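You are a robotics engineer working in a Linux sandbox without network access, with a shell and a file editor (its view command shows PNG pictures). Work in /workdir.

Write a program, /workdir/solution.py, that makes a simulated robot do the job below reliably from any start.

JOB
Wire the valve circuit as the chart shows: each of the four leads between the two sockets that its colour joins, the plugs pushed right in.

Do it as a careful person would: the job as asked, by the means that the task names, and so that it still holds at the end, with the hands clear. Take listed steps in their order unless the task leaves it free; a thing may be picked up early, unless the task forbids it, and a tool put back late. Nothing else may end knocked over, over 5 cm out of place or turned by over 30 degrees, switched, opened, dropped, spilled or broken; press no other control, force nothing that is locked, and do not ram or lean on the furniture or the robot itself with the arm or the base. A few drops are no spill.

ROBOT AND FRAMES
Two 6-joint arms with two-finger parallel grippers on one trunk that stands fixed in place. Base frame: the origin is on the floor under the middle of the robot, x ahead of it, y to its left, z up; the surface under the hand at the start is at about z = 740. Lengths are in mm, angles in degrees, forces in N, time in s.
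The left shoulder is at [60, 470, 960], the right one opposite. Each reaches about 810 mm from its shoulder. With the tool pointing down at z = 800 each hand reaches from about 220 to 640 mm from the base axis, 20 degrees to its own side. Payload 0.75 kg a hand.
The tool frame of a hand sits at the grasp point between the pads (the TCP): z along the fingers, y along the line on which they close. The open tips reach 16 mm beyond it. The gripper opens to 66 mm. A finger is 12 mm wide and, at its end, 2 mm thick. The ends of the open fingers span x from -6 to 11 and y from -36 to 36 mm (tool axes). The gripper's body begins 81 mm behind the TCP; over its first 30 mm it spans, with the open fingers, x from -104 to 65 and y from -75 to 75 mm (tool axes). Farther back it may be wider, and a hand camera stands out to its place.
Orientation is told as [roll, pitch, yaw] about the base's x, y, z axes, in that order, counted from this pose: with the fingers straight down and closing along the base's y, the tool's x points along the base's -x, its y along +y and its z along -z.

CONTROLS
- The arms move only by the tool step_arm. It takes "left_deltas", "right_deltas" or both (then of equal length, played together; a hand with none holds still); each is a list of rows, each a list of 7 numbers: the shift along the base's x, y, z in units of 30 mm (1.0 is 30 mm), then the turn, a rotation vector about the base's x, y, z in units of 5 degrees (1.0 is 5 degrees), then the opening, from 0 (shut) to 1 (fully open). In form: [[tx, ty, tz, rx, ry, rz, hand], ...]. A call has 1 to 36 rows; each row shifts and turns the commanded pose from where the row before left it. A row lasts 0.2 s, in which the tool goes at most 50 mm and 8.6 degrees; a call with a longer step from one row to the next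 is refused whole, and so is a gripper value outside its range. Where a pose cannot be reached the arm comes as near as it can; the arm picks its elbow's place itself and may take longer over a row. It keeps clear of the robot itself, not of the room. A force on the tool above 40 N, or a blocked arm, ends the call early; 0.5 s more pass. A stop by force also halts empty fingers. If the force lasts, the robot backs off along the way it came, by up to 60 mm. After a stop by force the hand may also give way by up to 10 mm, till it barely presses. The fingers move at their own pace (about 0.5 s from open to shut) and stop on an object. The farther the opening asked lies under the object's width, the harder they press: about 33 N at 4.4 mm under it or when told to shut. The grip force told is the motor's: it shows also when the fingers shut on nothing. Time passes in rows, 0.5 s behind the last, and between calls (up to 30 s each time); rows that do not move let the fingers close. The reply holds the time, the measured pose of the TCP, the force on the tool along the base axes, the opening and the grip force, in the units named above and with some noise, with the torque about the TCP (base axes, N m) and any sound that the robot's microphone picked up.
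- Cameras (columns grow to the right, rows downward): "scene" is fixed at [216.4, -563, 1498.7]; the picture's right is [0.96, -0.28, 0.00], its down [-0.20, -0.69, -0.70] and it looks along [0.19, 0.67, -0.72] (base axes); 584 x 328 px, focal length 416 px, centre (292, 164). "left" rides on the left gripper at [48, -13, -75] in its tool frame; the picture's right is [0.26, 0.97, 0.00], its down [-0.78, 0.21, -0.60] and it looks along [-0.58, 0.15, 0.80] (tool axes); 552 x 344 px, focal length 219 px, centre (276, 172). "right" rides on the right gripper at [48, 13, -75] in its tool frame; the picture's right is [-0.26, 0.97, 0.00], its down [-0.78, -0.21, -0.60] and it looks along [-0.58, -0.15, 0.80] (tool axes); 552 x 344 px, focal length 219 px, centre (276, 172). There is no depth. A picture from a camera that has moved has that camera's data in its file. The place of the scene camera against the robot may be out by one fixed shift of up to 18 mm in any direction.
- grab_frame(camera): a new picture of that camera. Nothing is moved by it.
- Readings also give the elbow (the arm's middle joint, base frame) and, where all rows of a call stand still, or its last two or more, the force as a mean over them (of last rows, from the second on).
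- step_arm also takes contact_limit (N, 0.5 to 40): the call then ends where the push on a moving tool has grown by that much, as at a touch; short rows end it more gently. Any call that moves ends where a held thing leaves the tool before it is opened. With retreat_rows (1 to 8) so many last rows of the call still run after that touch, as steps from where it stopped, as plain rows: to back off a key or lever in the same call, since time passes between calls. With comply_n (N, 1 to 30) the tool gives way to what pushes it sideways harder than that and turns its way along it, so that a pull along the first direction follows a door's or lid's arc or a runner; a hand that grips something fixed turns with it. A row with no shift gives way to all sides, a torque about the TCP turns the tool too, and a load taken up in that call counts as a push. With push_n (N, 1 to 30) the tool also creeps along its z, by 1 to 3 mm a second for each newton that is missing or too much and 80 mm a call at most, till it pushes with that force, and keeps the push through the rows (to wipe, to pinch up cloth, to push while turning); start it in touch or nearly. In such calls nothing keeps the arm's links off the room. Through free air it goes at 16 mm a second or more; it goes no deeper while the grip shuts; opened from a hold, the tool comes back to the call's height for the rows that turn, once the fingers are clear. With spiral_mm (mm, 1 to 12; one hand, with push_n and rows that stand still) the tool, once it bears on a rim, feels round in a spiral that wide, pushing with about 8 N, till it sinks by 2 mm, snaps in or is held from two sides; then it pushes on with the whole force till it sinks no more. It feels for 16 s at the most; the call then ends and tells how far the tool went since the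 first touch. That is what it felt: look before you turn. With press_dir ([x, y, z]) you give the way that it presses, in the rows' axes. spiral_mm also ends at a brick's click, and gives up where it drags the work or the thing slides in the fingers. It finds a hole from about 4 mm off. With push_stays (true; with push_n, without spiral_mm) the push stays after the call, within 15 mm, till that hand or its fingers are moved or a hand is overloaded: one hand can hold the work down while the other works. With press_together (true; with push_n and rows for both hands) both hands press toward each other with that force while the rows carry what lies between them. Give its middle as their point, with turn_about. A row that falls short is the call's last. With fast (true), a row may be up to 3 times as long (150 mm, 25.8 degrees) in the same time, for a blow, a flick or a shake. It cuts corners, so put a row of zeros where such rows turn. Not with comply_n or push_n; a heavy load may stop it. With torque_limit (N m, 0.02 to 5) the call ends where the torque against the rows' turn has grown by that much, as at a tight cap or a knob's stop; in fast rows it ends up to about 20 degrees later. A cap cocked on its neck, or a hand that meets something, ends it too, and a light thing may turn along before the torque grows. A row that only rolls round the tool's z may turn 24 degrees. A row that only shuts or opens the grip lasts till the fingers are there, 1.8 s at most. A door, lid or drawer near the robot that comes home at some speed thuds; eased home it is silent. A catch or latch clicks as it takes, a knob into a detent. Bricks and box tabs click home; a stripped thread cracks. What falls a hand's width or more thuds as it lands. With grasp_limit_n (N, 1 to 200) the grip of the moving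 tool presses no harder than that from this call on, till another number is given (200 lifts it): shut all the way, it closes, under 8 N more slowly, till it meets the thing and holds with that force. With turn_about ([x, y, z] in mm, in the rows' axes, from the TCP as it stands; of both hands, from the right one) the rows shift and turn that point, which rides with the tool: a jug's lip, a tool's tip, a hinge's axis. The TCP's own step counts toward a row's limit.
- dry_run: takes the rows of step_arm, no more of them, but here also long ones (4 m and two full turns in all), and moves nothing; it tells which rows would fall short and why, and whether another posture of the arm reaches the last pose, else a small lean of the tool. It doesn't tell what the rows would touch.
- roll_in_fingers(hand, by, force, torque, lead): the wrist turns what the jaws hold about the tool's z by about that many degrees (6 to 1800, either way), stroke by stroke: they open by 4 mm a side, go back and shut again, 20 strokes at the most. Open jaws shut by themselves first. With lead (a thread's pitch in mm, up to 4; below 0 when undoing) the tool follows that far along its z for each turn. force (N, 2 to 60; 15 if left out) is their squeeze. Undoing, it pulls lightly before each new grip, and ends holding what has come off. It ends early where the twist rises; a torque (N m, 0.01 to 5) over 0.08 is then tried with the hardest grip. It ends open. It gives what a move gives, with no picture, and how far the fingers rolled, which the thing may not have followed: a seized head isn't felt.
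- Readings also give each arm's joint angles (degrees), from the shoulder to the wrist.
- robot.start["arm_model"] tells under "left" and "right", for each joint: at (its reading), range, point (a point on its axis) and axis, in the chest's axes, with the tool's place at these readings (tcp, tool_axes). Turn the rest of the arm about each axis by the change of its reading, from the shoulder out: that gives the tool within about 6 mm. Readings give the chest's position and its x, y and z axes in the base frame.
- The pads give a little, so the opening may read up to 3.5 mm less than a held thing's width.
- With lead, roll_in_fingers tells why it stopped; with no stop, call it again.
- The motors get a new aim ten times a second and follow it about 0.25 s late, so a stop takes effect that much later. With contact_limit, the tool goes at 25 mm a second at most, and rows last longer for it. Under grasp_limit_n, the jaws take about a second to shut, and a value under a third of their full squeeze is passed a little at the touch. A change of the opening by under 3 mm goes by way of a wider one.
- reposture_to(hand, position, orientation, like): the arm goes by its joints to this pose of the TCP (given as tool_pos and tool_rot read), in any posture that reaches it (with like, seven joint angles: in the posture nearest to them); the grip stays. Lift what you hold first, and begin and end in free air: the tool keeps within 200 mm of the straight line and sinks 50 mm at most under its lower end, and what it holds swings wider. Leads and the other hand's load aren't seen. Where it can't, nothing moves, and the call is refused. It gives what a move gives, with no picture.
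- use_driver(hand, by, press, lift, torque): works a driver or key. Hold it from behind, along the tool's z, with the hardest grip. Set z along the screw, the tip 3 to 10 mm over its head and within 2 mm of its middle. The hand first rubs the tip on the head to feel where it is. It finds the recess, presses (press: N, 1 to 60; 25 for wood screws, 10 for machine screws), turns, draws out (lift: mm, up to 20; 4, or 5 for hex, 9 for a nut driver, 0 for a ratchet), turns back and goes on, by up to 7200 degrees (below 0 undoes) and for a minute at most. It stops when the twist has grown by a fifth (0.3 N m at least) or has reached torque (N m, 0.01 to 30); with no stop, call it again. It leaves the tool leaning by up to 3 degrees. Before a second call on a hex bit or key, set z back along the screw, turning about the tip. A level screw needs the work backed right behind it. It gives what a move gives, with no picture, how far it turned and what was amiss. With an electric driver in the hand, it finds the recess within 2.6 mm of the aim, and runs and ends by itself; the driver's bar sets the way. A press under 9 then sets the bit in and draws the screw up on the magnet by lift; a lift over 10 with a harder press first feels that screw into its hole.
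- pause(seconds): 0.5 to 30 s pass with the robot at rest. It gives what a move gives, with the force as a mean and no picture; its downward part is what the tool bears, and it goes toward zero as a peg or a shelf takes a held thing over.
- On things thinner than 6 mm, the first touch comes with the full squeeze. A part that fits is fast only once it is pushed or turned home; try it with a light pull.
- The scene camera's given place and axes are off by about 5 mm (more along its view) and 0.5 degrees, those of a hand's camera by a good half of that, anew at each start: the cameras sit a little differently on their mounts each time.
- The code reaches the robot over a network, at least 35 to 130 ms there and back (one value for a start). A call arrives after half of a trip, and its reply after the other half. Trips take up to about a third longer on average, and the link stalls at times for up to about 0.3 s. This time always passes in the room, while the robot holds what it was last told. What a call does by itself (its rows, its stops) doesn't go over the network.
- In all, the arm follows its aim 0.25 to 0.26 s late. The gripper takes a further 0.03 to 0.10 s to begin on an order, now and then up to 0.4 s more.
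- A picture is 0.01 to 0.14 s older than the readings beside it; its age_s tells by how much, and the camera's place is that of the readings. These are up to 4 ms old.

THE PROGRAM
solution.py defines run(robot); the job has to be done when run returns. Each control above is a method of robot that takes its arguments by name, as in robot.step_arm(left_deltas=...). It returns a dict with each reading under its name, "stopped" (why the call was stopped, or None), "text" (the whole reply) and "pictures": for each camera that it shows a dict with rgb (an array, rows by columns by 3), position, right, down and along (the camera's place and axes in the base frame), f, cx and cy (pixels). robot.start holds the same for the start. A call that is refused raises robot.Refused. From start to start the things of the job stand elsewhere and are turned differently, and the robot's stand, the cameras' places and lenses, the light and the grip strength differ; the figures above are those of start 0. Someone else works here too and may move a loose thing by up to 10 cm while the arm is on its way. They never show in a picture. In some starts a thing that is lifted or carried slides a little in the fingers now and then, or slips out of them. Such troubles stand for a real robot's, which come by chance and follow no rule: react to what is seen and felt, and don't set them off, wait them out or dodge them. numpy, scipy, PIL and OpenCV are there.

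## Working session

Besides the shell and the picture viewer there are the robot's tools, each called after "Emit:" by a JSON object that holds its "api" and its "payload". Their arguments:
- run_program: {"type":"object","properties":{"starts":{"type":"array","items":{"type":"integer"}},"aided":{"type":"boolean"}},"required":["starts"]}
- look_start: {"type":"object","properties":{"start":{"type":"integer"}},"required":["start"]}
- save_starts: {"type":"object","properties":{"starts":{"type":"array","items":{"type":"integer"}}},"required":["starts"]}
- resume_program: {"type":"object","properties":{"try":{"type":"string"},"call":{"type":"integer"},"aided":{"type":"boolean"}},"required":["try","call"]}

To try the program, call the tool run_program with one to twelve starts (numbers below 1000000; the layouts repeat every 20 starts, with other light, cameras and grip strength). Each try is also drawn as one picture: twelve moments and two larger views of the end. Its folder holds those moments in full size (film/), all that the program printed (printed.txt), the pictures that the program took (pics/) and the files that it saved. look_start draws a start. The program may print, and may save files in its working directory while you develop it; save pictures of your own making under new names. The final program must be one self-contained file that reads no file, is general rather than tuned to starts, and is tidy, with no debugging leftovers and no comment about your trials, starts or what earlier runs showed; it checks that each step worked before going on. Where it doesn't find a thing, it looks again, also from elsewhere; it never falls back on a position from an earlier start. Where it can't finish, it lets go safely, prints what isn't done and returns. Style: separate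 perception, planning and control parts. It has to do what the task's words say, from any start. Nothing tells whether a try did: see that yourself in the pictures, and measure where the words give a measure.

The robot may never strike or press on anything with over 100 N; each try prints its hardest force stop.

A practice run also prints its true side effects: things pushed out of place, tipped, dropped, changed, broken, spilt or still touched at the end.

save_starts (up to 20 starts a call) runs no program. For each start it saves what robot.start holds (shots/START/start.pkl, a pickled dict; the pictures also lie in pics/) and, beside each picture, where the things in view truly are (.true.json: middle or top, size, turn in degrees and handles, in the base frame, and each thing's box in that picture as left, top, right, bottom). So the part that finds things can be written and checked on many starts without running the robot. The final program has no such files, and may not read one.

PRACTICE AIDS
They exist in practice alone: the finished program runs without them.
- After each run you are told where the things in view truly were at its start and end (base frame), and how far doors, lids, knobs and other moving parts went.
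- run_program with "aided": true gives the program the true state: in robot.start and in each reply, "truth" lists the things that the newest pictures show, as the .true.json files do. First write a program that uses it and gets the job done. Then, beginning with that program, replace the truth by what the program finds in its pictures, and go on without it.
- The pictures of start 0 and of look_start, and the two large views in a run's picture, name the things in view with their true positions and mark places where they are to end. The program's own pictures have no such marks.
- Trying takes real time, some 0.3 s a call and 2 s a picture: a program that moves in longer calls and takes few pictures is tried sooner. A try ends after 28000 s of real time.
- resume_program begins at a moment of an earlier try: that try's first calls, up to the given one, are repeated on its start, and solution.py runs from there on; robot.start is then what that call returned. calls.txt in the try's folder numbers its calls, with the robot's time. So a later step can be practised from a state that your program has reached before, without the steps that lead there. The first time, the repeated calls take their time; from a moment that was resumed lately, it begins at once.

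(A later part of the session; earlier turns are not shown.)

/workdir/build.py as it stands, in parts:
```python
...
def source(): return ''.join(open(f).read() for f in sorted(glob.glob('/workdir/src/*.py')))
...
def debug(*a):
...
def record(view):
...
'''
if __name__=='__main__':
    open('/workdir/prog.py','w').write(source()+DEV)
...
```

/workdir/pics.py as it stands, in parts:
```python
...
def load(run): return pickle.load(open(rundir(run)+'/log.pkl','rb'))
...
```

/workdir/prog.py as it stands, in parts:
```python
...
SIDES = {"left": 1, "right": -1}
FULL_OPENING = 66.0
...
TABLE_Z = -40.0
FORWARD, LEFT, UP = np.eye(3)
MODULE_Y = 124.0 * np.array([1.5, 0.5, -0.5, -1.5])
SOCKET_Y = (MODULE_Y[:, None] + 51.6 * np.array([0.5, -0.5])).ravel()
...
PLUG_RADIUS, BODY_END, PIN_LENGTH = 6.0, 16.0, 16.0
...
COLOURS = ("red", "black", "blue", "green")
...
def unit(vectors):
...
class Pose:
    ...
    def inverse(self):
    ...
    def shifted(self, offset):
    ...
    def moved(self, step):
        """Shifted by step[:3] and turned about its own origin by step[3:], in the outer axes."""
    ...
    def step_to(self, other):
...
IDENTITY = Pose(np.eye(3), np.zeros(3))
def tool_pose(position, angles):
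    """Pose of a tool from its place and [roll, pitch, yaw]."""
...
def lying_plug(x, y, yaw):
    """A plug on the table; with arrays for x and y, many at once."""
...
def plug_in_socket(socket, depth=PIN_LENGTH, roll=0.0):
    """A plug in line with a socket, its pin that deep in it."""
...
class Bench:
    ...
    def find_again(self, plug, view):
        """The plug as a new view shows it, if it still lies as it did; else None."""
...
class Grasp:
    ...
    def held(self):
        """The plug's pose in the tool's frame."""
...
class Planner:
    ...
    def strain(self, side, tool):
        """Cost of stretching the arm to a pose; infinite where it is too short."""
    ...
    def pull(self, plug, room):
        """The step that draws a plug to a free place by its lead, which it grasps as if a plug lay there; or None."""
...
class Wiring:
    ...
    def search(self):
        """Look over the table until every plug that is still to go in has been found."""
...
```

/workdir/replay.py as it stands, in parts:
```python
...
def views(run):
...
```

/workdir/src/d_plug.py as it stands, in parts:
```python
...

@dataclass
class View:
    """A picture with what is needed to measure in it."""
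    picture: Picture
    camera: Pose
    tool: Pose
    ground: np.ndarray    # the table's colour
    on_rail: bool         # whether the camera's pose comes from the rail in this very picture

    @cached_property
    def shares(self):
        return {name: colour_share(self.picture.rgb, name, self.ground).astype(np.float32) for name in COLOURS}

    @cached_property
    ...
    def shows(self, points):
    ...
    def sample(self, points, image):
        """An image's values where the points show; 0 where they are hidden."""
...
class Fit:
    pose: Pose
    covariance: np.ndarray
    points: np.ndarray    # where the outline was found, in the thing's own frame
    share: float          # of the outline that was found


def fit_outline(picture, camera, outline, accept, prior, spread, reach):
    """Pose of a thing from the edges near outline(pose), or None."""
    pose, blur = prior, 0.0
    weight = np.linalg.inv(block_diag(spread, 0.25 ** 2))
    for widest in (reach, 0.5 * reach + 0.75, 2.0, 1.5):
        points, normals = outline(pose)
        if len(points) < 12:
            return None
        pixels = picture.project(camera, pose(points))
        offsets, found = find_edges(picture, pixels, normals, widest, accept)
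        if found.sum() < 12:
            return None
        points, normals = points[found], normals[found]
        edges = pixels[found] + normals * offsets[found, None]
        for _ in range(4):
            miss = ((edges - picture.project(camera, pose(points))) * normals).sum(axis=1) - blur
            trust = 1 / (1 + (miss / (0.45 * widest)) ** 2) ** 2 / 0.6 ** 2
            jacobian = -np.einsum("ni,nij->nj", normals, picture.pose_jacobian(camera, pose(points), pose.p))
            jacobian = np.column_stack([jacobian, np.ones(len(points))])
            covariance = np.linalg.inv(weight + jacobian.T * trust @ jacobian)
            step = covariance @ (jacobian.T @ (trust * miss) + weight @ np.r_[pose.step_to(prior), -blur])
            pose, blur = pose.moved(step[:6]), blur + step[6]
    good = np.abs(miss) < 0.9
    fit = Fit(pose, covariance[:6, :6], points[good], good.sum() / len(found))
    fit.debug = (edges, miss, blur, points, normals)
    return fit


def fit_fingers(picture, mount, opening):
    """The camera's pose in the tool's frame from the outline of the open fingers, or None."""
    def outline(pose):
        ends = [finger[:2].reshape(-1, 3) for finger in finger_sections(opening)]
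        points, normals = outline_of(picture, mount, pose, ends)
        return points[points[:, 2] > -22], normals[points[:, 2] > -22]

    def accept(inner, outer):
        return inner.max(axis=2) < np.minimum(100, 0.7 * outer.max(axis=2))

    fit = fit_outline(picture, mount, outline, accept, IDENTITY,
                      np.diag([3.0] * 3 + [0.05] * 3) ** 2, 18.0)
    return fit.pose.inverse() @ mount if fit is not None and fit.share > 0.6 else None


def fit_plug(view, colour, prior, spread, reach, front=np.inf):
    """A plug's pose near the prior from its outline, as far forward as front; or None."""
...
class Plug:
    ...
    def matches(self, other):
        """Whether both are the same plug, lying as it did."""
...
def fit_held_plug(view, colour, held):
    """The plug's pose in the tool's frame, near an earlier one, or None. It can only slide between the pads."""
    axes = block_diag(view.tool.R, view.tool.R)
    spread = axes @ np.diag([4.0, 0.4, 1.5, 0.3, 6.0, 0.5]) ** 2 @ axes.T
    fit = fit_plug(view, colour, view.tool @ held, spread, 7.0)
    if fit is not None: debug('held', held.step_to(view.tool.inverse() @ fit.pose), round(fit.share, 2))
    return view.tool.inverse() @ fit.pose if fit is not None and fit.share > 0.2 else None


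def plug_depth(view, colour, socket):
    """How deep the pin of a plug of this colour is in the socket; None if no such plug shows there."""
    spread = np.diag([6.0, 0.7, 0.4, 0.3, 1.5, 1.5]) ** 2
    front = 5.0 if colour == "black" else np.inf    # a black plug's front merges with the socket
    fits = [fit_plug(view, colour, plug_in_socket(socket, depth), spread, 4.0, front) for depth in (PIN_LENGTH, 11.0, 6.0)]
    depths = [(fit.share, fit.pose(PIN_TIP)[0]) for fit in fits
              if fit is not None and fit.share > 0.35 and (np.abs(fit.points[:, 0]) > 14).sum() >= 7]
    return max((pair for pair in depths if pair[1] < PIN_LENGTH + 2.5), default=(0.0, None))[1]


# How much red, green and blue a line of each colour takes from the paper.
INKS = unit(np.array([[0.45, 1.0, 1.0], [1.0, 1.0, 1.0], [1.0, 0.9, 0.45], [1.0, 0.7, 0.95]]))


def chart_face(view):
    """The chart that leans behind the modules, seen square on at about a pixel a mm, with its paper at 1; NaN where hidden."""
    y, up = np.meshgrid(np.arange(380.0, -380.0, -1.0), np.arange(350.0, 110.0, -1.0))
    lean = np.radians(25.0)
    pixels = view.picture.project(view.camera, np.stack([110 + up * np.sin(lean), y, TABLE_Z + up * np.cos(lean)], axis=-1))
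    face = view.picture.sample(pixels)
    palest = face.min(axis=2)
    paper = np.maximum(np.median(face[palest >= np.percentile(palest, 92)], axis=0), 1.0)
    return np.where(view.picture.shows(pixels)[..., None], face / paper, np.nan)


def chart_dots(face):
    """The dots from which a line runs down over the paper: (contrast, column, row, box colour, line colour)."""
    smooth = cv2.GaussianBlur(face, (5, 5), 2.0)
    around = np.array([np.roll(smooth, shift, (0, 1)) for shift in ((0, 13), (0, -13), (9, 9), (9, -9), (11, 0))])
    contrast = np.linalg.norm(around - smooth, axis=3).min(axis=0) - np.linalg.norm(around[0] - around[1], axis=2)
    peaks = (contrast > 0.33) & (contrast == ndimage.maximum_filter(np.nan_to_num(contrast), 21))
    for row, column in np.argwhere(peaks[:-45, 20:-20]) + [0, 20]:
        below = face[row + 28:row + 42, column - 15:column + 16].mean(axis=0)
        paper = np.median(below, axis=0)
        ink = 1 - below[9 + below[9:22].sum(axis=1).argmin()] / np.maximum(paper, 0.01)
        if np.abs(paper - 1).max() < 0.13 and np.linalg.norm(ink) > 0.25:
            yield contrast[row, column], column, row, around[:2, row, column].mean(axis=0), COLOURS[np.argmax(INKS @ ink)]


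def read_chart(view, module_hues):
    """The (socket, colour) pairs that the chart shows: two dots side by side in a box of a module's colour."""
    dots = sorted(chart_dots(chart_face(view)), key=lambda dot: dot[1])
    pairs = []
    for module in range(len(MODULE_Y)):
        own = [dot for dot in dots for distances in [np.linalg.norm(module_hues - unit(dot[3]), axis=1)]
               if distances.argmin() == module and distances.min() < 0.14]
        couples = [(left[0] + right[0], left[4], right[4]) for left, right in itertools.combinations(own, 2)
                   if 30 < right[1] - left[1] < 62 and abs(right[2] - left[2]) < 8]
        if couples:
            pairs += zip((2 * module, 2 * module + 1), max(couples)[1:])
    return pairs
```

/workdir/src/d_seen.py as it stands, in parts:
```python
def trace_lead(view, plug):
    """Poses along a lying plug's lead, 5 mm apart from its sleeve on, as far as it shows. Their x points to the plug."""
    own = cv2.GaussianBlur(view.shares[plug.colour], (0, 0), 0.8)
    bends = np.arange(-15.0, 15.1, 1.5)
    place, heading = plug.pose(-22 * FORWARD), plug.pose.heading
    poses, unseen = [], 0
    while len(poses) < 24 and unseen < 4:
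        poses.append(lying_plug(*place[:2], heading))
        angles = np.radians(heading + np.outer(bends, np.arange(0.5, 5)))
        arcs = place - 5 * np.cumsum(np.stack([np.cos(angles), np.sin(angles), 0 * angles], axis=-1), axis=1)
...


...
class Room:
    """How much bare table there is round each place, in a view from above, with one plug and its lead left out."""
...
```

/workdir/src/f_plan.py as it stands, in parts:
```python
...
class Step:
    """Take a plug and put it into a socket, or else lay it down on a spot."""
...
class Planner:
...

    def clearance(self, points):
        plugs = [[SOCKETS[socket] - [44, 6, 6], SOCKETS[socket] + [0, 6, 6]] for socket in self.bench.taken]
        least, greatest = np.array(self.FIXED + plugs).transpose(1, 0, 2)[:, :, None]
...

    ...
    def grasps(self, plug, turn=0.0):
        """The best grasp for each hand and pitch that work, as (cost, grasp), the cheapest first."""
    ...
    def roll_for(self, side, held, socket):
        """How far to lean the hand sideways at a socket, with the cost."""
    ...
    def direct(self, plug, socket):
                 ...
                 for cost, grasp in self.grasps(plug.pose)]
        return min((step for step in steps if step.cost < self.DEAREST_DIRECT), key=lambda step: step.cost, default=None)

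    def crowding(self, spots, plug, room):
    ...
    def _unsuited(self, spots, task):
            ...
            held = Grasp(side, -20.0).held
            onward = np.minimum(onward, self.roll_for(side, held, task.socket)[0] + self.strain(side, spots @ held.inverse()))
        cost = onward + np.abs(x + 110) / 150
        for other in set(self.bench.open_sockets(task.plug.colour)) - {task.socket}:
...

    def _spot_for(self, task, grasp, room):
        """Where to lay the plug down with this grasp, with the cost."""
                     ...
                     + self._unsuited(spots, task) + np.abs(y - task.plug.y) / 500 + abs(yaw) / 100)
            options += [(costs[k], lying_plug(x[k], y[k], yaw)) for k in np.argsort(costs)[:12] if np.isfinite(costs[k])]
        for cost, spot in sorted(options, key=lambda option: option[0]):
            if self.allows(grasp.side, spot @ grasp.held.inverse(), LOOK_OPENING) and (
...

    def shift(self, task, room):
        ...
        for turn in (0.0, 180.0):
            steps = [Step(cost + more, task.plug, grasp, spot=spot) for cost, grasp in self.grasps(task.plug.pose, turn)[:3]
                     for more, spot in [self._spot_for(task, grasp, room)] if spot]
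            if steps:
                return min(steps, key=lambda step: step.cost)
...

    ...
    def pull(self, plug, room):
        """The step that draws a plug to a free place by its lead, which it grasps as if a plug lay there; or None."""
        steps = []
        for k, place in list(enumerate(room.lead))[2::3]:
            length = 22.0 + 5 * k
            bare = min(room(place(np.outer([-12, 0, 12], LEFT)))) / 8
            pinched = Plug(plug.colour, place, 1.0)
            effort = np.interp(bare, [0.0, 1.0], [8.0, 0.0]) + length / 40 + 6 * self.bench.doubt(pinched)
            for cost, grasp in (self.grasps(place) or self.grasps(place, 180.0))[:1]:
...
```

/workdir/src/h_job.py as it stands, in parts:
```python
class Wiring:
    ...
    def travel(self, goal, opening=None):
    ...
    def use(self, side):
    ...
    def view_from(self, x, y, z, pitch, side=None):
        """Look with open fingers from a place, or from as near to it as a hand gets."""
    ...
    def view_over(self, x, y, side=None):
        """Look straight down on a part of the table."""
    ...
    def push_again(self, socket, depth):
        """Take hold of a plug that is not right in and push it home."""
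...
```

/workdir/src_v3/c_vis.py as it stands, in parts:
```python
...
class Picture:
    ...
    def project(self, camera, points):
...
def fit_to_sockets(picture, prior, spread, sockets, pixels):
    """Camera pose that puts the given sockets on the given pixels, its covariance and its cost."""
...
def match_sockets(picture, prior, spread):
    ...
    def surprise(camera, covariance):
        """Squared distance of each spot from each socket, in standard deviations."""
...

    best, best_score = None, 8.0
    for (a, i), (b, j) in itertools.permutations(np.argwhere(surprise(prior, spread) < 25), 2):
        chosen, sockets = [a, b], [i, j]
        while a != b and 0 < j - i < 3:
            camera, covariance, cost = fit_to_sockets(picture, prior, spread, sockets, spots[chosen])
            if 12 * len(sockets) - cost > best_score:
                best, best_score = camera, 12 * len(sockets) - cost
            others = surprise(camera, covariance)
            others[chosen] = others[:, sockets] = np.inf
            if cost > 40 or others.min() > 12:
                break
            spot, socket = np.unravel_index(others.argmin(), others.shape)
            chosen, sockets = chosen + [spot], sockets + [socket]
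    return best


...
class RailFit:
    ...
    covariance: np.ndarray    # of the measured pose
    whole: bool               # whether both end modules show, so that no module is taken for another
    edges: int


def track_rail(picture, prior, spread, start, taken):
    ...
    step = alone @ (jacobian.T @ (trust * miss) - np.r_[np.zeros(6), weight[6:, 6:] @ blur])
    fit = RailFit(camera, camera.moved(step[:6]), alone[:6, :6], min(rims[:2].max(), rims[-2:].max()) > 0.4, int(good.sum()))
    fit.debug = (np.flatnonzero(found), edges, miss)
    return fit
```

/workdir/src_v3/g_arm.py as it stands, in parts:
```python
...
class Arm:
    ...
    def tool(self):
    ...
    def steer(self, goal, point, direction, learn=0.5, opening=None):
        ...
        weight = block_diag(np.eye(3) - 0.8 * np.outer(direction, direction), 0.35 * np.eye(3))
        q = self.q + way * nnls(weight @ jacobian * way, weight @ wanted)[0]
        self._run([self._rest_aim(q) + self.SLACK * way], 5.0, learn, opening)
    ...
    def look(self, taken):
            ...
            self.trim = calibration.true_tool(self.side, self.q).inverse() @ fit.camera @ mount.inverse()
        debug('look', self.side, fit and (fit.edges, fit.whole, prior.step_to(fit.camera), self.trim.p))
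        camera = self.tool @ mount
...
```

```bash
cd /workdir && cat src/h_job.py
```

```text
class Wiring:
    """The job: look, then take one plug after the other to its socket, then check them all."""
    MOST_STEPS, MOST_SEARCHES, MOST_PULLS = 50, 3, 3
    HOVER = 45.0
    DEPTH_ERROR = 1.5    # of a pin's measured depth, at the worst
    # Where to try the pin, (y, z) from where the socket should be.
    TRIES = ((0.0, 0.0), (0.0, 0.0), (0.0, -2.0), (0.0, 2.0), (2.0, 0.0), (-2.0, 0.0))

    def __init__(self, robot):
        chest = Pose(np.transpose(robot.start["chest axes"]), np.array(robot.start["chest position"]))
        self.calibration = Calibration({side: Kinematics(robot.start["arm_model"][side], chest) for side in SIDES})
        self.arms = {side: Arm(robot, side, self.calibration) for side in SIDES}
        self.bench = Bench()
        self.planner = Planner(self.calibration, self.bench)
        self.schedule = None
        self.arm = self.arms["left"]    # the one that may be over the table
        self.held = None                # the plug's pose in its tool's frame
        self.origin = None              # the tool's pose where it took that plug
        self.pulls = Counter()
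        self.searches = 0               # in vain since the last plug went in

    # ---- moving and looking

    def from_base(self, position, angles):
        return self.calibration.rail.inverse() @ tool_pose(position, angles)

    def travel(self, goal, opening=None):
        widest = max(self.arm.opening, opening or 0.0)
        self.arm.go(*self.planner.way(self.arm.tool, goal, widest, self.held), opening=opening)

    def park(self):
        self.travel(self.from_base([280, SIDES[self.arm.side] * 380, 1000], [0, 0, 0]))

    def use(self, side):
        if side != self.arm.side:
            self.park()
            self.arm = self.arms[side]

    def look(self):
        return self.arm.look(self.bench.taken)

    def view_from(self, x, y, z, pitch, side=None):
        """Look with open fingers from a place, or from as near to it as a hand gets."""
        side = side or ("left" if y > self.planner.middle else "right")
        pose = tool_pose([x, y, z], [0, pitch, 0])
        while self.planner.strain(side, pose) > 1.5:
            pose = pose.shifted(10 * SIDES[side] * LEFT - 5 * FORWARD)
        self.use(side)
        self.travel(pose, FULL_OPENING)
        return self.look()

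    def view_over(self, x, y, side=None):
        """Look straight down on a part of the table."""
        return self.view_from(min(x, -70.0), np.clip(y, -320, 320), 150, 10, side)

    def survey(self):
        """Find the rail with each hand's camera, then read the chart."""
        for side in ("right", "left"):
            sign = SIDES[side]
            self.use(side)
            for x, y, z, yaw in ((290, 30, 935, -10), (260, -20, 910, -20), (300, 150, 930, 0), (240, 40, 960, -10)):
                self.travel(self.from_base([x, sign * y, z], [0, -50, sign * yaw]), FULL_OPENING)
                view = self.look()
                if view.on_rail:
                    break
            else:
                raise Failure(f"the {side} camera does not find the modules")
            self.bench.note_chart(view)
            self.bench.note_plugs(view)
            self.bench.note_chart(self.view_from(-130, sign * 80, 80, -50, side))
            self.bench.note_plugs(self.view_from(-190, sign * 170, 90, -15, side))
        for y in (70, 140, 210, 0, -70, -140, -210):
            if self.bench.wiring is None:
                self.bench.note_chart(self.view_from(-120, y, 90, -55))
        if self.bench.wiring is None:
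            raise Failure("the chart cannot be read")
        debug('wiring', sorted(self.bench.wiring.items()), self.calibration.state)

    def search(self):
        """Look over the table until every plug that is still to go in has been found."""
        sign, shift = SIDES[self.arm.side], 30 * self.searches
        places = ((-170, 260, 90, -12), (-180, 60, 90, -12), (-90, 130, 150, 10), (-290, 150, 110, -5))
        for way, (x, y, z, pitch) in itertools.product((sign, -sign), places):
            if not self.bench.all_found:
                self.bench.note_plugs(self.view_from(x, way * (y + shift), z, pitch))
        self.searches += not self.bench.all_found

    # ---- taking and laying down

    @property
    def holds_plug(self):
        return 10.0 < self.arm.opening < 13.2

    def touch_down(self, goal):
        """Lower the tool to a pose in which it meets the table, and leave it there without a load."""
        self.arm.steer(goal.shifted(-3 * UP), PAD, -UP, learn=0.0)
        self.arm.relax()

    def pick(self, plug, grasp):
        """Take up a lying plug and lift it; False if it does not lie as planned."""
        self.use(grasp.side)
        arm, hover = self.arm, grasp.tool(plug.pose).shifted(self.HOVER * UP)
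        self.travel(hover, LOOK_OPENING)
        view = self.look()
        planned, plug = plug, self.bench.find_again(plug, view)
        if plug is None:
            if self.bench.doubt(planned) > 1:
                raise Hindered(f"the {planned.colour} plug does not show from close by")
            return False
        if self.pulls[plug.colour] < self.MOST_PULLS and is_crossed(view, plug):
            debug('CROSSED?')
            if is_crossed(self.view_over(*plug.pose.p[:2], arm.side), plug):
                raise Hindered(f"a lead lies across the {plug.colour} plug")
            self.travel(hover, LOOK_OPENING)
        arm.steer(grasp.tool(plug.pose).shifted(25 * UP), PAD, -UP)
        pose = refit_plug(self.look(), plug.colour, plug.pose, LYING_SPREAD)
        if pose is None:
            raise Hindered(f"the {plug.colour} plug does not show under the hand")
        arm.steer(grasp.tool(pose).shifted(13 * UP), PAD, -UP, opening=GRASP_OPENING)
        self.touch_down(grasp.tool(pose))
        view = self.look()
        debug('tips', tip_height(view.tool, arm.opening), grasp.tool(pose).step_to(arm.tool))
        if tip_height(view.tool, arm.opening) > 4.5:
            raise Hindered(f"the fingers do not get down beside the {plug.colour} plug")
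        pose = refit_plug(view, plug.colour, pose, LYING_SPREAD / 4) or pose
        arm.set_opening(0.0)
        debug('shut', arm.opening)
        if not self.holds_plug:
            raise Hindered(f"the fingers do not close on the {plug.colour} plug alone")
        self.held, self.origin = between_pads(view.tool, lying_plug(*pose.p[:2], pose.heading)), view.tool
        self.bench.forget(plug)
        arm.go(arm.tool.shifted(15 * UP - 8 * FORWARD), stride=15.0)
        return True

    def set_down(self, goal):
        """Carry the plug until the tool has this pose on the table, and let go of it."""
        goal = goal.shifted(UP * max(0.0, -tip_height(goal, 2 * PLUG_RADIUS)))
        self.travel(goal.shifted(20 * UP))
        self.arm.steer(goal.shifted(8 * UP), PAD, -UP, learn=0.0)
        self.arm.steer(goal.shifted(-3 * UP), PAD, -UP, learn=0.0)
        self.let_go()

    def let_go(self):
        """Open the fingers and draw them off the plug."""
        self.arm.relax()
        self.arm.set_opening(LOOK_OPENING)
        self.held = self.origin = None
        tool = self.arm.tool
        self.arm.go(tool.shifted(-22 * tool.R[:, 2] - 3 * FORWARD), tool.shifted(50 * UP - 30 * FORWARD), stride=15.0)

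    def pinch(self, place, grasp):
        """Close the fingers on a lying lead, and on nothing else."""
        self.use(grasp.side)
        arm, goal = self.arm, grasp.tool(place.pose)
        self.travel(goal.shifted(self.HOVER * UP), GRASP_OPENING + 4)
        self.look()
        for height in (25, 12):
            arm.steer(goal.shifted(height * UP), PAD, -UP)
        self.touch_down(goal)
        view = self.look()
        debug('pinch?', tip_height(view.tool, arm.opening), foreign_between_fingers(view, place.colour))
        if tip_height(view.tool, arm.opening) < 3.0 and not foreign_between_fingers(view, place.colour):
            arm.set_opening(0.0)
        debug('pinch', arm.opening)
        if not 0.8 < arm.opening < 9.0:
            self.bench.missed.append(place)
            raise Setback(f"the fingers do not get at the {place.colour} lead alone")

    def pull_free(self, plug):
        """Draw a plug that cannot be taken where it lies to a free place, by its lead."""
        self.pulls[plug.colour] += 1
        view = self.view_over(*plug.pose.p[:2])
        plug = self.bench.find_again(plug, view) or plug
        step = self.planner.pull(plug, Room(view, plug))
        if step is None:
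            raise Setback(f"the {plug.colour} lead cannot be got at")
        debug('PULL', plug.colour, plug.pose.p[:2], step.plug.pose.p[:2], round(step.plug.pose.heading), step.grasp, round(step.cost, 1), step.spot.p[:2], round(step.spot.heading))
        self.pinch(step.plug, step.grasp)
        self.bench.forget(plug)
        start = step.grasp.tool(step.plug.pose)
        way = start.step_to(step.grasp.tool(step.spot))
        arc = [start.moved(share * way).shifted(height * UP) for share, height in ((0.35, 40), (0.65, 40), (1.0, 6))]
        self.arm.go(*arc, stride=12.0)
        self.let_go()
        self.bench.note_plugs(self.view_over(*(step.spot.p[:2] + plug.pose.p[:2]) / 2, self.arm.side))

    # ---- plugging in

    def check_held(self, colour):
        """Look whether the plug is still in the fingers, and how it sits there."""
        held = fit_held_plug(self.look(), colour, self.held) if self.arm.opening > 9.0 else None
        if held is None:
            raise Setback(f"the {colour} plug does not sit in the fingers")
        self.held = held

    def pin(self, socket):
        """Where the held plug's tip is from the socket's mouth."""
        return (self.arm.tool @ self.held)(PIN_TIP) - SOCKETS[socket]

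    def push(self, socket, force):
        """Push the held plug on with a force; returns its pin's depth, or 0 if it has skidded aside."""
        depth = self.pin(socket)[0]
        self.arm.press(self.held(PIN_TIP), FORWARD, force, 2.0 if depth < 3 else np.clip(PIN_LENGTH - depth, 0.0, 8.0))
        depth, *aside = self.pin(socket)
        debug('press', force, self.pin(socket))
        return depth if np.linalg.norm(aside) < 5.0 else 0.0

    def push_home(self, socket, depth):
        """Close the fingers anew on a plug in its socket, so that they do not cock it, and push it to its stop."""
        self.arm.set_opening(0.0)
        debug('regrip', self.arm.opening)
        if self.holds_plug:
            self.held = between_pads(self.arm.tool, plug_in_socket(socket, depth))
            depth = self.push(socket, 12)
            for force in (17, 20, 23):
                before, depth = depth, self.push(socket, force)
                if depth == 0.0 or PIN_LENGTH - self.DEPTH_ERROR < depth < before + 0.4:
                    break
        self.let_go()

    def insert(self, socket, colour):
        arm = self.arm
        roll = self.planner.roll_for(arm.side, self.held, socket)[1] or 0.0

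        def goal(depth, offset=(0.0, 0.0)):
            return plug_in_socket(socket, depth, roll).shifted(np.r_[0.0, offset]) @ self.held.inverse()

        self.travel(goal(-45))
        self.check_held(colour)
        for offset in self.TRIES:
            arm.go(goal(-22, offset))
            self.check_held(colour)
            tip = self.held(PIN_TIP)
            for depth in (-14, -8, -4, -3, -2):
                arm.steer(goal(depth, offset), tip, FORWARD)
                debug('steer', depth, self.pin(socket))
                if depth >= -4 and np.linalg.norm(self.pin(socket)[1:] - offset) < 0.9:
                    break
            arm.steer(goal(2, offset), tip, FORWARD, learn=0.0)
            debug('touch', self.pin(socket))
            if all(self.push(socket, force) > depth for force, depth in ((6, 0.9), (10, 3.0), (14, 8.0))):
                self.bench.taken.add(socket)
                self.origin, depth = None, self.pin(socket)[0]
                arm.relax()
                arm.set_opening(GRASP_OPENING)
                return self.push_home(socket, min(depth, PIN_LENGTH))
            debug('MISS')
            self.back_off()
        raise Setback(f"the {colour} plug does not find its socket")

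    def back_off(self):
        self.arm.relax()
        self.arm.go(self.arm.tool.shifted(-35 * FORWARD), stride=12.0)

    def push_again(self, socket, depth):
        """Take hold of a plug that is not right in and push it home."""
        held = Grasp(self.arm.side, -20.0).held.shifted([-3.0, 0.0, -3.0])
        side = min(SIDES, key=lambda hand: self.planner.roll_for(hand, held, socket)[0])
        roll = self.planner.roll_for(side, held, socket)[1] or 0.0
        goal = plug_in_socket(socket, depth, roll) @ held.inverse()
        down = goal.R[:, 2]
        self.use(side)
        self.travel(goal.shifted(-self.HOVER * down), LOOK_OPENING)
        self.look()
        for height in (25, 12, 0):
            self.arm.steer(goal.shifted(-height * down), PAD, down)
        self.push_home(socket, depth)

    def secure(self, socket, view):
        """See that the socket's plug is right in, looking again and pushing again as needed."""
        colour, allowed = self.bench.wiring[socket], 0.3
        others = (self.view_from(x, SOCKET_Y[socket] + y, 55, -15) for x, y in ((-45, 0), (-65, 20), (-65, -20), (-45, 0)))
        for view in itertools.chain([view], others):
            depth = plug_depth(view, colour, socket) if view.on_rail else None
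            debug('depth', socket, colour, depth)
            if depth is not None and depth > PIN_LENGTH - allowed:
                return
            if depth is not None:
                self.push_again(socket, depth)
                allowed = self.DEPTH_ERROR
        if depth is None:
            self.bench.taken.discard(socket)
        raise Setback(f"the {colour} plug is not seen right in its socket")

    def inspect(self):
        """Look at all the plugs once more."""
        for module in sorted(range(len(MODULE_Y)), key=lambda m: -SIDES[self.arm.side] * MODULE_Y[m]):
            view = self.view_from(-45, MODULE_Y[module], 60, -18)
            self.secure(2 * module, view)
            self.secure(2 * module + 1, view)

    # ---- the whole job

    def choose(self):
        """The next task and the step for it, if there is one. A plug is laid down only where the table was seen bare."""
        task, view = self.schedule.next_task(), None
        while task is not None:
            step = None if task.socket is None else self.planner.direct(task.plug, task.socket)
            if step is not None:
                return task, step
            if view is not None:
                return task, self.planner.shift(task, Room(view, task.plug))
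            side = "left" if task.plug.y > self.planner.middle else "right"
            if task.socket is None:
                view = self.view_over(-100, task.aside, side)
            else:
                view = self.view_over(-140, np.median([task.plug.y, self.planner.middle, SOCKET_Y[task.socket]]), side)
            self.bench.note_plugs(view)
            task = self.schedule.next_task()
        return None, None

    def do(self, task, step):
        colour = step.plug.colour
        debug('STEP', colour, step.plug.pose.p[:2], round(step.plug.pose.heading), step.grasp, task.socket, round(step.cost, 1), step.spot and (step.spot.p[:2], round(step.spot.heading)))
        if not self.pick(step.plug, step.grasp):
            return
        if step.spot is None:
            self.insert(step.socket, colour)
            self.searches = 0
            view = self.look()
            self.bench.note_plugs(view)
            self.secure(step.socket, view)
        else:
            swing = self.planner.swing(step) if task.socket is None else None
            if swing is not None:
                self.travel(swing)
            self.set_down(step.spot @ self.held.inverse())
            self.bench.lying.append(Plug(colour, step.spot, 0.5))
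            self.bench.note_plugs(self.look())

    def advance(self):
        """Bring one plug nearer to its socket."""
        if not self.bench.all_found and (self.searches == 0 or not self.bench.lying):
            if self.searches == self.MOST_SEARCHES:
                raise Failure("a plug is not to be found")
            self.search()
        if self.schedule is None:
            self.schedule = Schedule(self.bench, self.planner)
            debug('ORDER', self.schedule.order)
        task, step = self.choose()
        if task is None:
            return
        self.schedule.moves_aside[task.plug.colour] += task.socket is None
        if step is None:
            return self.pull_free(task.plug)
        try:
            self.do(task, step)
        except Hindered as reason:
            print(f"Setback: {reason}.")
            self.let_go()
            self.pull_free(step.plug)

    def recover(self):
        """After a setback: lay back what the hand still holds, or else just open it and draw back."""
        origin, self.origin = self.origin, None
        if origin is not None and self.arm.opening > 3.0:
            if (self.arm.tool @ self.held)(PIN_TIP)[0] > -15:
                self.back_off()
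            self.set_down(origin)
        else:
            self.let_go()
        self.bench.note_plugs(self.look())

    def run(self):
        self.survey()
        upset = False
        for _ in range(self.MOST_STEPS):
            try:
                if upset:
                    self.recover()
                    upset = False
                if len(self.bench.taken) == len(SOCKETS):
                    return self.inspect()
                self.advance()
            except Setback as reason:
                print(f"Setback: {reason}.")
                upset = True
        raise Failure("too many setbacks")


def run(robot):
    job = Wiring(robot)
    try:
        job.run()
        print("All eight plugs are right in.")
    except (Failure, Setback, robot.Refused) as reason:
        print(f"Giving up: {reason}. Sockets without a plug, counted from the left:",
              [socket + 1 for socket in range(len(SOCKETS)) if socket not in job.bench.taken])
        with contextlib.suppress(Setback, robot.Refused):
            job.recover()
    with contextlib.suppress(Setback, robot.Refused):
        job.park()
```

```bash
cd /workdir && rm -rf src_v4 && cp -r src src_v4 && python3 - <<'EOF'
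import re
def sub(path, old, new):
    s=open(path).read()
    assert s.count(old)==1, (path, s.count(old), old)
    open(path,'w').write(s.replace(old,new))

# ---- perception
sub('src/c_vis.py','''    best, best_score = None, 8.0
    for (a, i), (b, j) in itertools.permutations(np.argwhere(surprise(prior, spread) < 25), 2):
        chosen, sockets = [a, b], [i, j]
        while a != b and 0 < j - i < 3:
            camera, covariance, cost = fit_to_sockets(picture, prior, spread, sockets, spots[chosen])
            if 12 * len(sockets) - cost > best_score:
                best, best_score = camera, 12 * len(sockets) - cost
            others = surprise(camera, covariance)
            others[chosen] = others[:, sockets] = np.inf
            if cost > 40 or others.min() > 12:
                break
            spot, socket = np.unravel_index(others.argmin(), others.shape)
            chosen, sockets = chosen + [spot], sockets + [socket]
    return best
''','''    def matches(chosen, sockets):
        """Score and camera pose of a match, and of those that grow out of it spot by spot."""
        camera, covariance, cost = fit_to_sockets(picture, prior, spread, sockets, spots[chosen])
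        yield 12 * len(sockets) - cost, camera
        others = surprise(camera, covariance)
        others[chosen] = others[:, sockets] = np.inf
        if cost <= 40 and others.min() <= 12:
            spot, socket = np.unravel_index(others.argmin(), others.shape)
            yield from matches(chosen + [spot], sockets + [socket])

    seeds = itertools.permutations(np.argwhere(surprise(prior, spread) < 25), 2)
    found = [match for (a, i), (b, j) in seeds if a != b and 0 < j - i < 3 for match in matches([a, b], [i, j])]
    score, camera = max(found, key=lambda match: match[0], default=(0.0, None))
    return camera if score > 8.0 else None
''')
sub('src/c_vis.py','''    whole: bool               # whether both end modules show, so that no module is taken for another
    edges: int
''','''    whole: bool               # whether both end modules show, so that no module is taken for another
''')
sub('src/c_vis.py','''    fit = RailFit(camera, camera.moved(step[:6]), alone[:6, :6], min(rims[:2].max(), rims[-2:].max()) > 0.4, int(good.sum()))
    fit.debug = (np.flatnonzero(found), edges, miss)
    return fit
''','''    return RailFit(camera, camera.moved(step[:6]), alone[:6, :6], min(rims[:2].max(), rims[-2:].max()) > 0.4)
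''')
sub('src/d_plug.py','''    fit = Fit(pose, covariance[:6, :6], points[good], good.sum() / len(found))
    fit.debug = (edges, miss, blur, points, normals)
    return fit
''','''    return Fit(pose, points[good], good.sum() / len(found))
''')
sub('src/d_plug.py','''    pose: Pose
    covariance: np.ndarray
    points: np.ndarray    # where''','''    pose: Pose
    points: np.ndarray    # where''')
sub('src/d_plug.py','''    fit = fit_outline(picture, mount, outline, accept, IDENTITY,
                      np.diag([3.0] * 3 + [0.05] * 3) ** 2, 18.0)
''','''    fit = fit_outline(picture, mount, outline, accept, IDENTITY, np.diag([3.0] * 3 + [0.05] * 3) ** 2, 18.0)
''')
sub('src/d_plug.py','''    if fit is not None: debug('held', held.step_to(view.tool.inverse() @ fit.pose), round(fit.share, 2))
''','''    debug('held', fit and (held.step_to(view.tool.inverse() @ fit.pose), round(fit.share, 2)))
''')
sub('src/d_plug.py','''    fits = [fit_plug(view, colour, plug_in_socket(socket, depth), spread, 4.0, front) for depth in (PIN_LENGTH, 11.0, 6.0)]
''','''    guesses = [plug_in_socket(socket, depth) for depth in (PIN_LENGTH, 11.0, 6.0)]
    fits = [fit_plug(view, colour, guess, spread, 4.0, front) for guess in guesses]
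''')
sub('src/d_plug.py','''

# How much red, green and blue''','''

def stands_before(view, colour, socket):
    """Whether this colour shows where a plug in the socket would be."""
    axis = plug_in_socket(socket)(np.outer(np.arange(-14, 1, 2), FORWARD))
    return view.sample(axis, view.shares[colour]).mean() > 0.5


# How much red, green and blue''')
sub('src/d_plug.py','''    """The chart that leans behind the modules, seen square on at about a pixel a mm, with its paper at 1; NaN where hidden."""
    y, up = np.meshgrid(np.arange(380.0, -380.0, -1.0), np.arange(350.0, 110.0, -1.0))
    lean = np.radians(25.0)
    pixels = view.picture.project(view.camera, np.stack([110 + up * np.sin(lean), y, TABLE_Z + up * np.cos(lean)], axis=-1))
''','''    """The chart that leans behind the modules, square on at about a pixel a mm. Its paper is 1, what is hidden NaN."""
    y, up = np.meshgrid(np.arange(380.0, -380.0, -1.0), np.arange(350.0, 110.0, -1.0))
    lean = np.radians(25.0)
    points = np.stack([110 + up * np.sin(lean), y, TABLE_Z + up * np.cos(lean)], axis=-1)
    pixels = view.picture.project(view.camera, points)
''')
sub('src/d_plug.py','''            yield contrast[row, column], column, row, around[:2, row, column].mean(axis=0), COLOURS[np.argmax(INKS @ ink)]
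''','''            box = around[:2, row, column].mean(axis=0)
            yield Dot(contrast[row, column], column, row, box, COLOURS[np.argmax(INKS @ ink)])
''')
sub('src/d_plug.py','''def chart_dots(face):
    """The dots from which a line runs down over the paper: (contrast, column, row, box colour, line colour)."""
''','''@dataclass
class Dot:
    """A socket as the chart draws it."""
    contrast: float
    column: int
    row: int
    box: np.ndarray    # the colour round it
    line: str          # the colour of the line that leaves it


def chart_dots(face):
    """The dots from which a line runs down over the paper."""
''')
sub('src/d_plug.py','''    dots = sorted(chart_dots(chart_face(view)), key=lambda dot: dot[1])
    pairs = []
    for module in range(len(MODULE_Y)):
        own = [dot for dot in dots for distances in [np.linalg.norm(module_hues - unit(dot[3]), axis=1)]
               if distances.argmin() == module and distances.min() < 0.14]
        couples = [(left[0] + right[0], left[4], right[4]) for left, right in itertools.combinations(own, 2)
                   if 30 < right[1] - left[1] < 62 and abs(right[2] - left[2]) < 8]
''','''    boxes = [[] for _ in MODULE_Y]
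    for dot in sorted(chart_dots(chart_face(view)), key=lambda dot: dot.column):
        distances = np.linalg.norm(module_hues - unit(dot.box), axis=1)
        if distances.min() < 0.14:
            boxes[distances.argmin()].append(dot)
    pairs = []
    for module, dots in enumerate(boxes):
        couples = [(a.contrast + b.contrast, a.line, b.line) for a, b in itertools.combinations(dots, 2)
                   if 30 < b.column - a.column < 62 and abs(b.row - a.row) < 8]
''')
sub('src/d_seen.py','''    """Poses along a lying plug's lead, 5 mm apart from its sleeve on, as far as it shows. Their x points to the plug."""
''','''    """Poses along a lying plug's lead, 5 mm apart from its sleeve on, as far as it shows; x points to the plug."""
''') if "Their x points to the plug" in open('src/d_seen.py').read() else sub('src/d_plug.py','''    """Poses along a lying plug's lead, 5 mm apart from its sleeve on, as far as it shows. Their x points to the plug."""
''','''    """Poses along a lying plug's lead, 5 mm apart from its sleeve on, as far as it shows; x points to the plug."""
''')

# ---- control
sub('src/g_arm.py',"nnls(weight @ jacobian * way, weight @ wanted)[0]","nnls(weight @ jacobian * way, weight @ wanted, maxiter=500)[0]")
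sub('src/g_arm.py',"fit and (fit.edges, fit.whole,","fit and (fit.whole,")
sub('src/h_job.py','''        pose = tool_pose([x, y, z], [0, pitch, 0])
        while self.planner.strain(side, pose) > 1.5:
            pose = pose.shifted(10 * SIDES[side] * LEFT - 5 * FORWARD)
        self.use(side)
        self.travel(pose, FULL_OPENING)
''','''        poses = [tool_pose([x - 5 * k, y + 10 * k * SIDES[side], z], [0, pitch, 0]) for k in range(40)]
        self.use(side)
        self.travel(min(poses, key=lambda pose: max(1.5, self.planner.strain(side, pose))), FULL_OPENING)
''')
sub('src/h_job.py','''        plug = self.bench.find_again(plug, view) or plug
        step = self.planner.pull(plug, Room(view, plug))
''','''        seen = self.bench.find_again(plug, view)
        plug = seen or plug
        room = Room(view, plug)
        if seen is None and len(room.lead) <= 3:
            return
        step = self.planner.pull(plug, room)
''')
sub('src/h_job.py','''        others = (self.view_from(x, SOCKET_Y[socket] + y, 55, -15) for x, y in ((-45, 0), (-65, 20), (-65, -20), (-45, 0)))
''','''        places = ((-45, 0), (-65, 20), (-65, -20), (-45, 0))
        others = (self.view_from(x, SOCKET_Y[socket] + y, 55, -15) for x, y in places)
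''')
sub('src/h_job.py','''        if depth is None:
            self.bench.taken.discard(socket)
''','''        if depth is None and stands_before(view, colour, socket):
            return self.push_again(socket, PIN_LENGTH)
        if depth is None:
            self.bench.taken.discard(socket)
''')
EOF
python3 build.py && awk 'length>120 && !/debug\(/ {print FILENAME": "FNR": "length}' src/*.py; cat rec.py replay.py; grep -n "covariance" src/d_plug.py; ls runs | tail -30
```

```text
src/f_plan.py: 300: 121
src/f_plan.py: 325: 126
src/f_plan.py: 339: 121
src/f_plan.py: 349: 124
src/h_job.py: 302: 121
"""dev wrapper: records all calls and replies"""
import pickle,numpy as np,time
np.set_printoptions(precision=1,suppress=True,linewidth=220)
class Rec:
    def __init__(s,robot):
        s.r=robot; s.start=robot.start; s.Refused=robot.Refused; s.log=[dict(robot.start,kind='start')]; s.st=dict(robot.start); s.tag=''; s.n=0; s.lines=[]
    def __getattr__(s,name):
        f=getattr(s.r,name)
        def call(**kw):
            out=f(**kw); s.n+=1
            if name=='grab_frame':
                e=dict(s.st,kind='pic',cam=kw['camera'],tag=s.tag,n=s.n); e.update(pictures=out['pictures'],truth=out.get('truth')); s.log.append(e)
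            else:
                s.log.append(dict(out,kind='move',name=name,args=kw,tag=s.tag,n=s.n))
                if name!='dry_run': s.st.update(out)
            return out
        return call
    def note(s,**kw): s.log[-1].update(kw)
    def say(s,t):
        line=f"[{s.n} p{sum(e['kind']=='pic' for e in s.log)-1} t{s.st['time_s']:.0f}] {t}"; s.lines.append(line)
    def save(s):
        pickle.dump(s.log,open('log.pkl','wb')); open('debug.txt','w').write('\n'.join(s.lines)+'\n')
from pics import *
import prog
from prog import *
np.set_printoptions(precision=1,suppress=True,linewidth=220)
def views(run):
    L=load(run); P=piclist(L); V={}
    for i,e in enumerate(P):
        if 'camera' not in e: continue
        k=e['cam']; pic=Picture(e['pictures'][k]); cam=Pose(*e['camera']); tool=Pose(*e['tool'])
        pic.hide_fingers(tool.inverse()@cam,e[k+'_opening'])
        V[i]=View(pic,cam,tool,e['ground'],e['on_rail'])
    return L,P,V
def flat_chart(v):
    y, up = np.meshgrid(np.arange(380.0, -380.0, -1.0), np.arange(350.0, 110.0, -1.0))
    lean = np.radians(25.0)
    plane = np.stack([110 + up * np.sin(lean), y, TABLE_Z + up * np.cos(lean)], axis=-1)
    return v.picture.sample(v.picture.project(v.camera, plane))
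92:            covariance = np.linalg.inv(weight + jacobian.T * trust @ jacobian)
93:            step = covariance @ (jacobian.T @ (trust * miss) + weight @ np.r_[pose.step_to(prior), -blur])
016_start2
016_start3
016_start4
017_start0
017_start4
018_start15
018_start24
018_start7
018_start9
019_start14
019_start16
019_start17
019_start27
019_start5
019_start8
020_start10
020_start11
020_start12
020_start13
020_start18
020_start19
020_start21
020_start22
020_start23
020_start36
020_start6
021_start25
021_start37
021_start39
021_start42
```

```bash
cd /workdir && python3 - <<'EOF'
def sub(path, old, new):
    s=open(path).read()
    assert s.count(old)==1, (path, s.count(old), old)
    open(path,'w').write(s.replace(old,new))
sub('src/f_plan.py','''        return min((step for step in steps if step.cost < self.DEAREST_DIRECT), key=lambda step: step.cost, default=None)
''','''        steps = [step for step in steps if step.cost < self.DEAREST_DIRECT]
        return min(steps, key=lambda step: step.cost, default=None)
''')
sub('src/f_plan.py','''            onward = np.minimum(onward, self.roll_for(side, held, task.socket)[0] + self.strain(side, spots @ held.inverse()))
''','''            cost = self.strain(side, spots @ held.inverse()) + self.roll_for(side, held, task.socket)[0]
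            onward = np.minimum(onward, cost)
''')
sub('src/f_plan.py','''            options += [(costs[k], lying_plug(x[k], y[k], yaw)) for k in np.argsort(costs)[:12] if np.isfinite(costs[k])]
''','''            best = [k for k in np.argsort(costs)[:12] if np.isfinite(costs[k])]
            options += [(costs[k], lying_plug(x[k], y[k], yaw)) for k in best]
''')
sub('src/f_plan.py','''            steps = [Step(cost + more, task.plug, grasp, spot=spot) for cost, grasp in self.grasps(task.plug.pose, turn)[:3]
                     for more, spot in [self._spot_for(task, grasp, room)] if spot]
''','''            steps = []
            for cost, grasp in self.grasps(task.plug.pose, turn)[:3]:
                more, spot = self._spot_for(task, grasp, room)
                if spot is not None:
                    steps.append(Step(cost + more, task.plug, grasp, spot=spot))
''')
sub('src/h_job.py','''            side = "left" if task.plug.y > self.planner.middle else "right"
            if task.socket is None:
                view = self.view_over(-100, task.aside, side)
            else:
                view = self.view_over(-140, np.median([task.plug.y, self.planner.middle, SOCKET_Y[task.socket]]), side)
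''','''            side = self.planner.nearer_hand(task.plug.y)
            if task.socket is None:
                view = self.view_over(-100, task.aside, side)
            else:
                view = self.view_over(-140, np.median([task.plug.y, self.planner.middle, SOCKET_Y[task.socket]]), side)
''')
sub('src/h_job.py','''        side = side or ("left" if y > self.planner.middle else "right")
''','''        side = side or self.planner.nearer_hand(y)
''')
sub('src/f_plan.py','''    def clearance(self, points):
''','''    def nearer_hand(self, y):
        return "left" if y > self.middle else "right"

    def clearance(self, points):
''')
sub('src/h_job.py','''        """The next task and the step for it, if there is one. A plug is laid down only where the table was seen bare."""
''','''        """The next task and the step for it, if any. A plug is laid down only where the table was seen bare."""
''')
EOF
python3 build.py && awk 'length>120 && !/debug\(/ {print FILENAME": "FNR": "length}' src/*.py; cat t_seat2.py; grep -h "depth" runs/021_start42/debug.txt | head -30
```

```text
import sys,re,glob
for run in sys.argv[1:]:
    r,s=run.split('_'); L=open(f'runs/{int(r):03d}_start{s}/debug.txt').read().split('\n')
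    pr=[]; ends={}
    for l in L:
        m=re.search(r'press (\d+) \[\s*(\S+)\s+(\S+)\s+(\S+?)\s*\]',l)
        if m: pr.append((int(m[1]),float(m[2]),float(m[3]),float(m[4])))
        if 'touch' in l: pr=[]
        m=re.search(r'depth (\d) (\w+) (\S+)',l)
        if m:
            k=int(m[1]); ends.setdefault(k,[]).append((' '.join('%d:%.1f'%p[:2] for p in pr)+(' (%.1f %.1f)'%pr[-1][2:] if pr else '')+' => '+m[3]).strip()); pr=[]
    print(run)
    for k in sorted(ends): print('  ',k,' | '.join(ends[k]))
[82 p21 t120] depth 0 red 17.03
[116 p28 t175] depth 2 red 15.57
[130 p30 t194] depth 2 red 16.98
[162 p36 t242] depth 5 green 17.16
[194 p43 t285] depth 6 green 17.04
[245 p55 t363] depth 3 blue 16.64
[278 p62 t411] depth 7 blue 16.99
[309 p68 t459] depth 4 black 16.11
[341 p75 t504] depth 1 black 16.70
[343 p76 t505] depth 0 red 17.12
[343 p76 t505] depth 1 black 16.57
[345 p77 t507] depth 2 red 16.74
[345 p77 t507] depth 3 blue 16.46
[348 p78 t515] depth 4 black 16.12
[348 p78 t515] depth 5 green 16.91
[350 p79 t517] depth 6 green 16.65
[350 p79 t517] depth 7 blue 16.68
```

```bash
cd /workdir && cat > t_replay.py <<'EOF'
"""feed a recorded run to the present program; tell where its calls first differ"""
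import sys,pickle,numpy as np,importlib
from pics import load
mod=importlib.import_module(sys.argv[1])
class Diff(BaseException): pass
class Fake:
    class Refused(Exception): pass
    def __init__(s,L): s.L=L; s.i=0; s.start=L[0]
    def _next(s):
        s.i+=1
        if s.i>=len(s.L): raise Diff('log ends')
        return s.L[s.i]
    def grab_frame(s,camera):
        e=s._next()
        if e['kind']!='pic' or e['cam']!=camera: raise Diff(f'call {s.i}: picture instead of {e["kind"]}')
        return e
    def step_arm(s,**kw):
        e=s._next()
        if e['kind']!='move' or kw.keys()!=e['args'].keys(): raise Diff(f'call {s.i}: move instead of {e["kind"]}')
        for k in kw:
            a,b=np.array(kw[k]),np.array(e['args'][k])
            if a.shape!=b.shape or np.abs(a-b).max()>2e-3: raise Diff(f'call {s.i}: rows differ {a.shape} {b.shape}')
        return e
for run in sys.argv[2:]:
    L=load(run); f=Fake(L)
    try: mod.run(f); print(run,'same through',f.i,'of',len(L)-1)
    except Diff as d: print(run,d,'of',len(L)-1)
EOF
python3 t_replay.py prog 21_42 21_25 21_39 21_37; head -20 runs/021_start42/debug.txt | cut -c1-150
cat > t_stand.py <<'EOF'
from replay import *
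import sys,re
yes=[];no=[]
for run in sys.argv[1:]:
    L,P,V=views(run)
    r,s=run.split('_'); T=open(f'runs/{int(r):03d}_start{s}/debug.txt').read().split('\n')
    W=dict(zip(range(8),'red black red blue black green green blue'.split()))
    taken=set()
    for l in T:
        m=re.search(r'p(\d+) t\d+\] depth (\d) (\w+) (\S+)',l)
        if not m: continue
        v=V[int(m[1])]; k=int(m[2]); taken.add(k)
        for j in (k-1,k,k+1):
            if not 0<=j<8: continue
            axis = plug_in_socket(j)(np.outer(np.arange(-14, 1, 2), FORWARD))
            if not v.shows(axis): continue
            (yes if j in taken else no).append((round(float(v.sample(axis,v.shares[W[j]]).mean()),2),run,int(m[1]),j))
print(len(yes),sorted(yes)[:10]); print(len(no),sorted(no)[-10:])
EOF
python3 t_stand.py 21_42 21_25 21_39 21_37 20_10 20_11 20_12 20_13
```

```text
21_42 call 22: rows differ (5, 7) (5, 7) of 351
21_25 call 24: rows differ (4, 7) (5, 7) of 363
21_39 call 26: rows differ (4, 7) (4, 7) of 405
21_37 call 21: rows differ (4, 7) (5, 7) of 365
[3 p0 t5] look right (314 True [  7.7 -58.2  -5.1   2.3   5.9  -4.9] [ 0.1 -0.   0. ])
[3 p0 t5] seen ((red [-52. -76.] 19 0.95) (red [ -37. -121.] 19 0.92) (black [ 19. 281.] 8 0.98) (black [ 13. 328.] 9 0.89) (blue [-71.  22.] -35 0.86
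[5 p1 t9] look right (273 True [-0.9 -1.5  0.7 -0.   0.  -0. ] [ 0.1 -0.1 -0.4])
[7 p2 t11] look right (120 False [0.3 0.6 0.8 0.3 0.1 0.2] [-0.   0.2  0.1])
[7 p2 t11] seen ((red [ -38. -122.] 19 0.94) (blue [-71.  23.] -34 0.55) (blue [-44.  62.] -35 0.33) (green [-111. -172.] 18 0.95) (green [ -92. -216.
[10 p3 t18] look left (329 True [-15.7   5.1   3.5   1.1  -0.3  -0.3] [ 0.  0. -0.])
[10 p3 t18] seen ((red [-51. -76.] 19 0.96) (red [ -37. -122.] 20 0.94) (black [ 18. 280.] 7 0.98) (black [ 11. 327.] 6 0.61) (blue [-70.  22.] -35 0.
[12 p4 t22] look left (276 True [-5.1  2.3 -3.3  0.2  0.2 -0.4] [ 0.1 -0.2 -0. ])
[14 p5 t24] look left (105 False [ 0.6 -0.2  0.1  0.1 -0.1 -0.2] [-0.1 -0.1  0. ])
[14 p5 t24] seen ((red [-54. -78.] 18 0.94) (black [ 18. 281.] 8 0.96))
[14 p5 t24] wiring ((0 red) (1 black) (2 red) (3 blue) (4 black) (5 green) (6 green) (7 blue)) [524.3  56.6 780.    0.4   0.4  -0.2   0.5  -1.1  -0.6 
[14 p5 t24] ORDER (red green blue black)
[16 p6 t27] look left None
[16 p6 t27] seen ((black [ 15. 325.] 8 0.94) (black [ 21. 277.] 8 0.94) (blue [-42.  55.] -35 0.91))
[16 p6 t27] STEP blue [-41.9  55.5] -35 Grasp(side='left', pitch=-12.0, roll=0.0, turn=0.0) None 1.10 ([-120.  286.] 0)
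[18 p7 t30] look left (83 False [-1.1  2.8 -0.8  0.3  0.1 -0. ] [ 0.6 -0.  -0.3])
[18 p7 t30] seen ((red [-53. -77.] 19 0.35) (blue [-43.  60.] -35 0.87) (blue [-71.  22.] -35 0.85))
[20 p8 t32] look left (55 False [-0.9  0.1  0.2  0.1 -0.  -0. ] [ 0.5 -0.2 -0.3])
[23 p9 t36] look left (35 False [-0.   0.   0.2 -0.  -0.   0. ] [ 0.   0.  -0.1])
[23 p9 t36] tips 0.39 [ 0.4  0.3  0.5 -0.3  0.1  0.5]
294 [(0.91, '21_39', 95, 3), (0.93, '20_11', 82, 4), (0.93, '20_11', 82, 4), (0.93, '20_12', 94, 3), (0.93, '21_37', 81, 3), (0.93, '21_39', 85, 3), (0.94, '21_25', 61, 3), (0.94, '21_37', 54, 3), (0.95, '20_10', 75, 3), (0.95, '20_11', 70, 3)]
58 [(0.23, '20_13', 31, 1), (0.23, '21_37', 15, 4), (0.24, '20_12', 45, 1), (0.25, '20_10', 37, 1), (0.26, '21_42', 28, 1), (0.27, '20_10', 17, 1), (0.32, '21_39', 43, 4), (0.36, '20_11', 27, 1), (0.45, '21_42', 21, 1), (0.53, '20_13', 53, 4)]
```

```bash
cd /workdir && sed -i 's/view.shares\[colour\]).mean() > 0.5$/view.shares[colour]).mean() > 0.75/' src/d_plug.py && grep -n "mean() > 0.75" src/d_plug.py && python3 - <<'EOF'
s=open('build.py').read()
s=s.replace("if __name__=='__main__':","""def final():
    text=re.sub(r'^ *debug\\(.*\\n','',source(),flags=re.M)
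    text=text.replace('record(View(picture, camera, self.tool, self.ground, on_rail))','View(picture, camera, self.tool, self.ground, on_rail)')
    assert 'debug' not in text and 'record' not in text
    return text.rstrip()+'\\n'
if __name__=='__main__':
    open('/workdir/final.py','w').write(final())
    if 'final' in sys.argv: open('/workdir/solution.py','w').write(final())""")
open('build.py','w').write(s)
EOF
python3 build.py dev && python3 -c "import final" && wc final.py
```

```text
261:    return view.sample(axis, view.shares[colour]).mean() > 0.75
 1792 10239 87433 final.py
```

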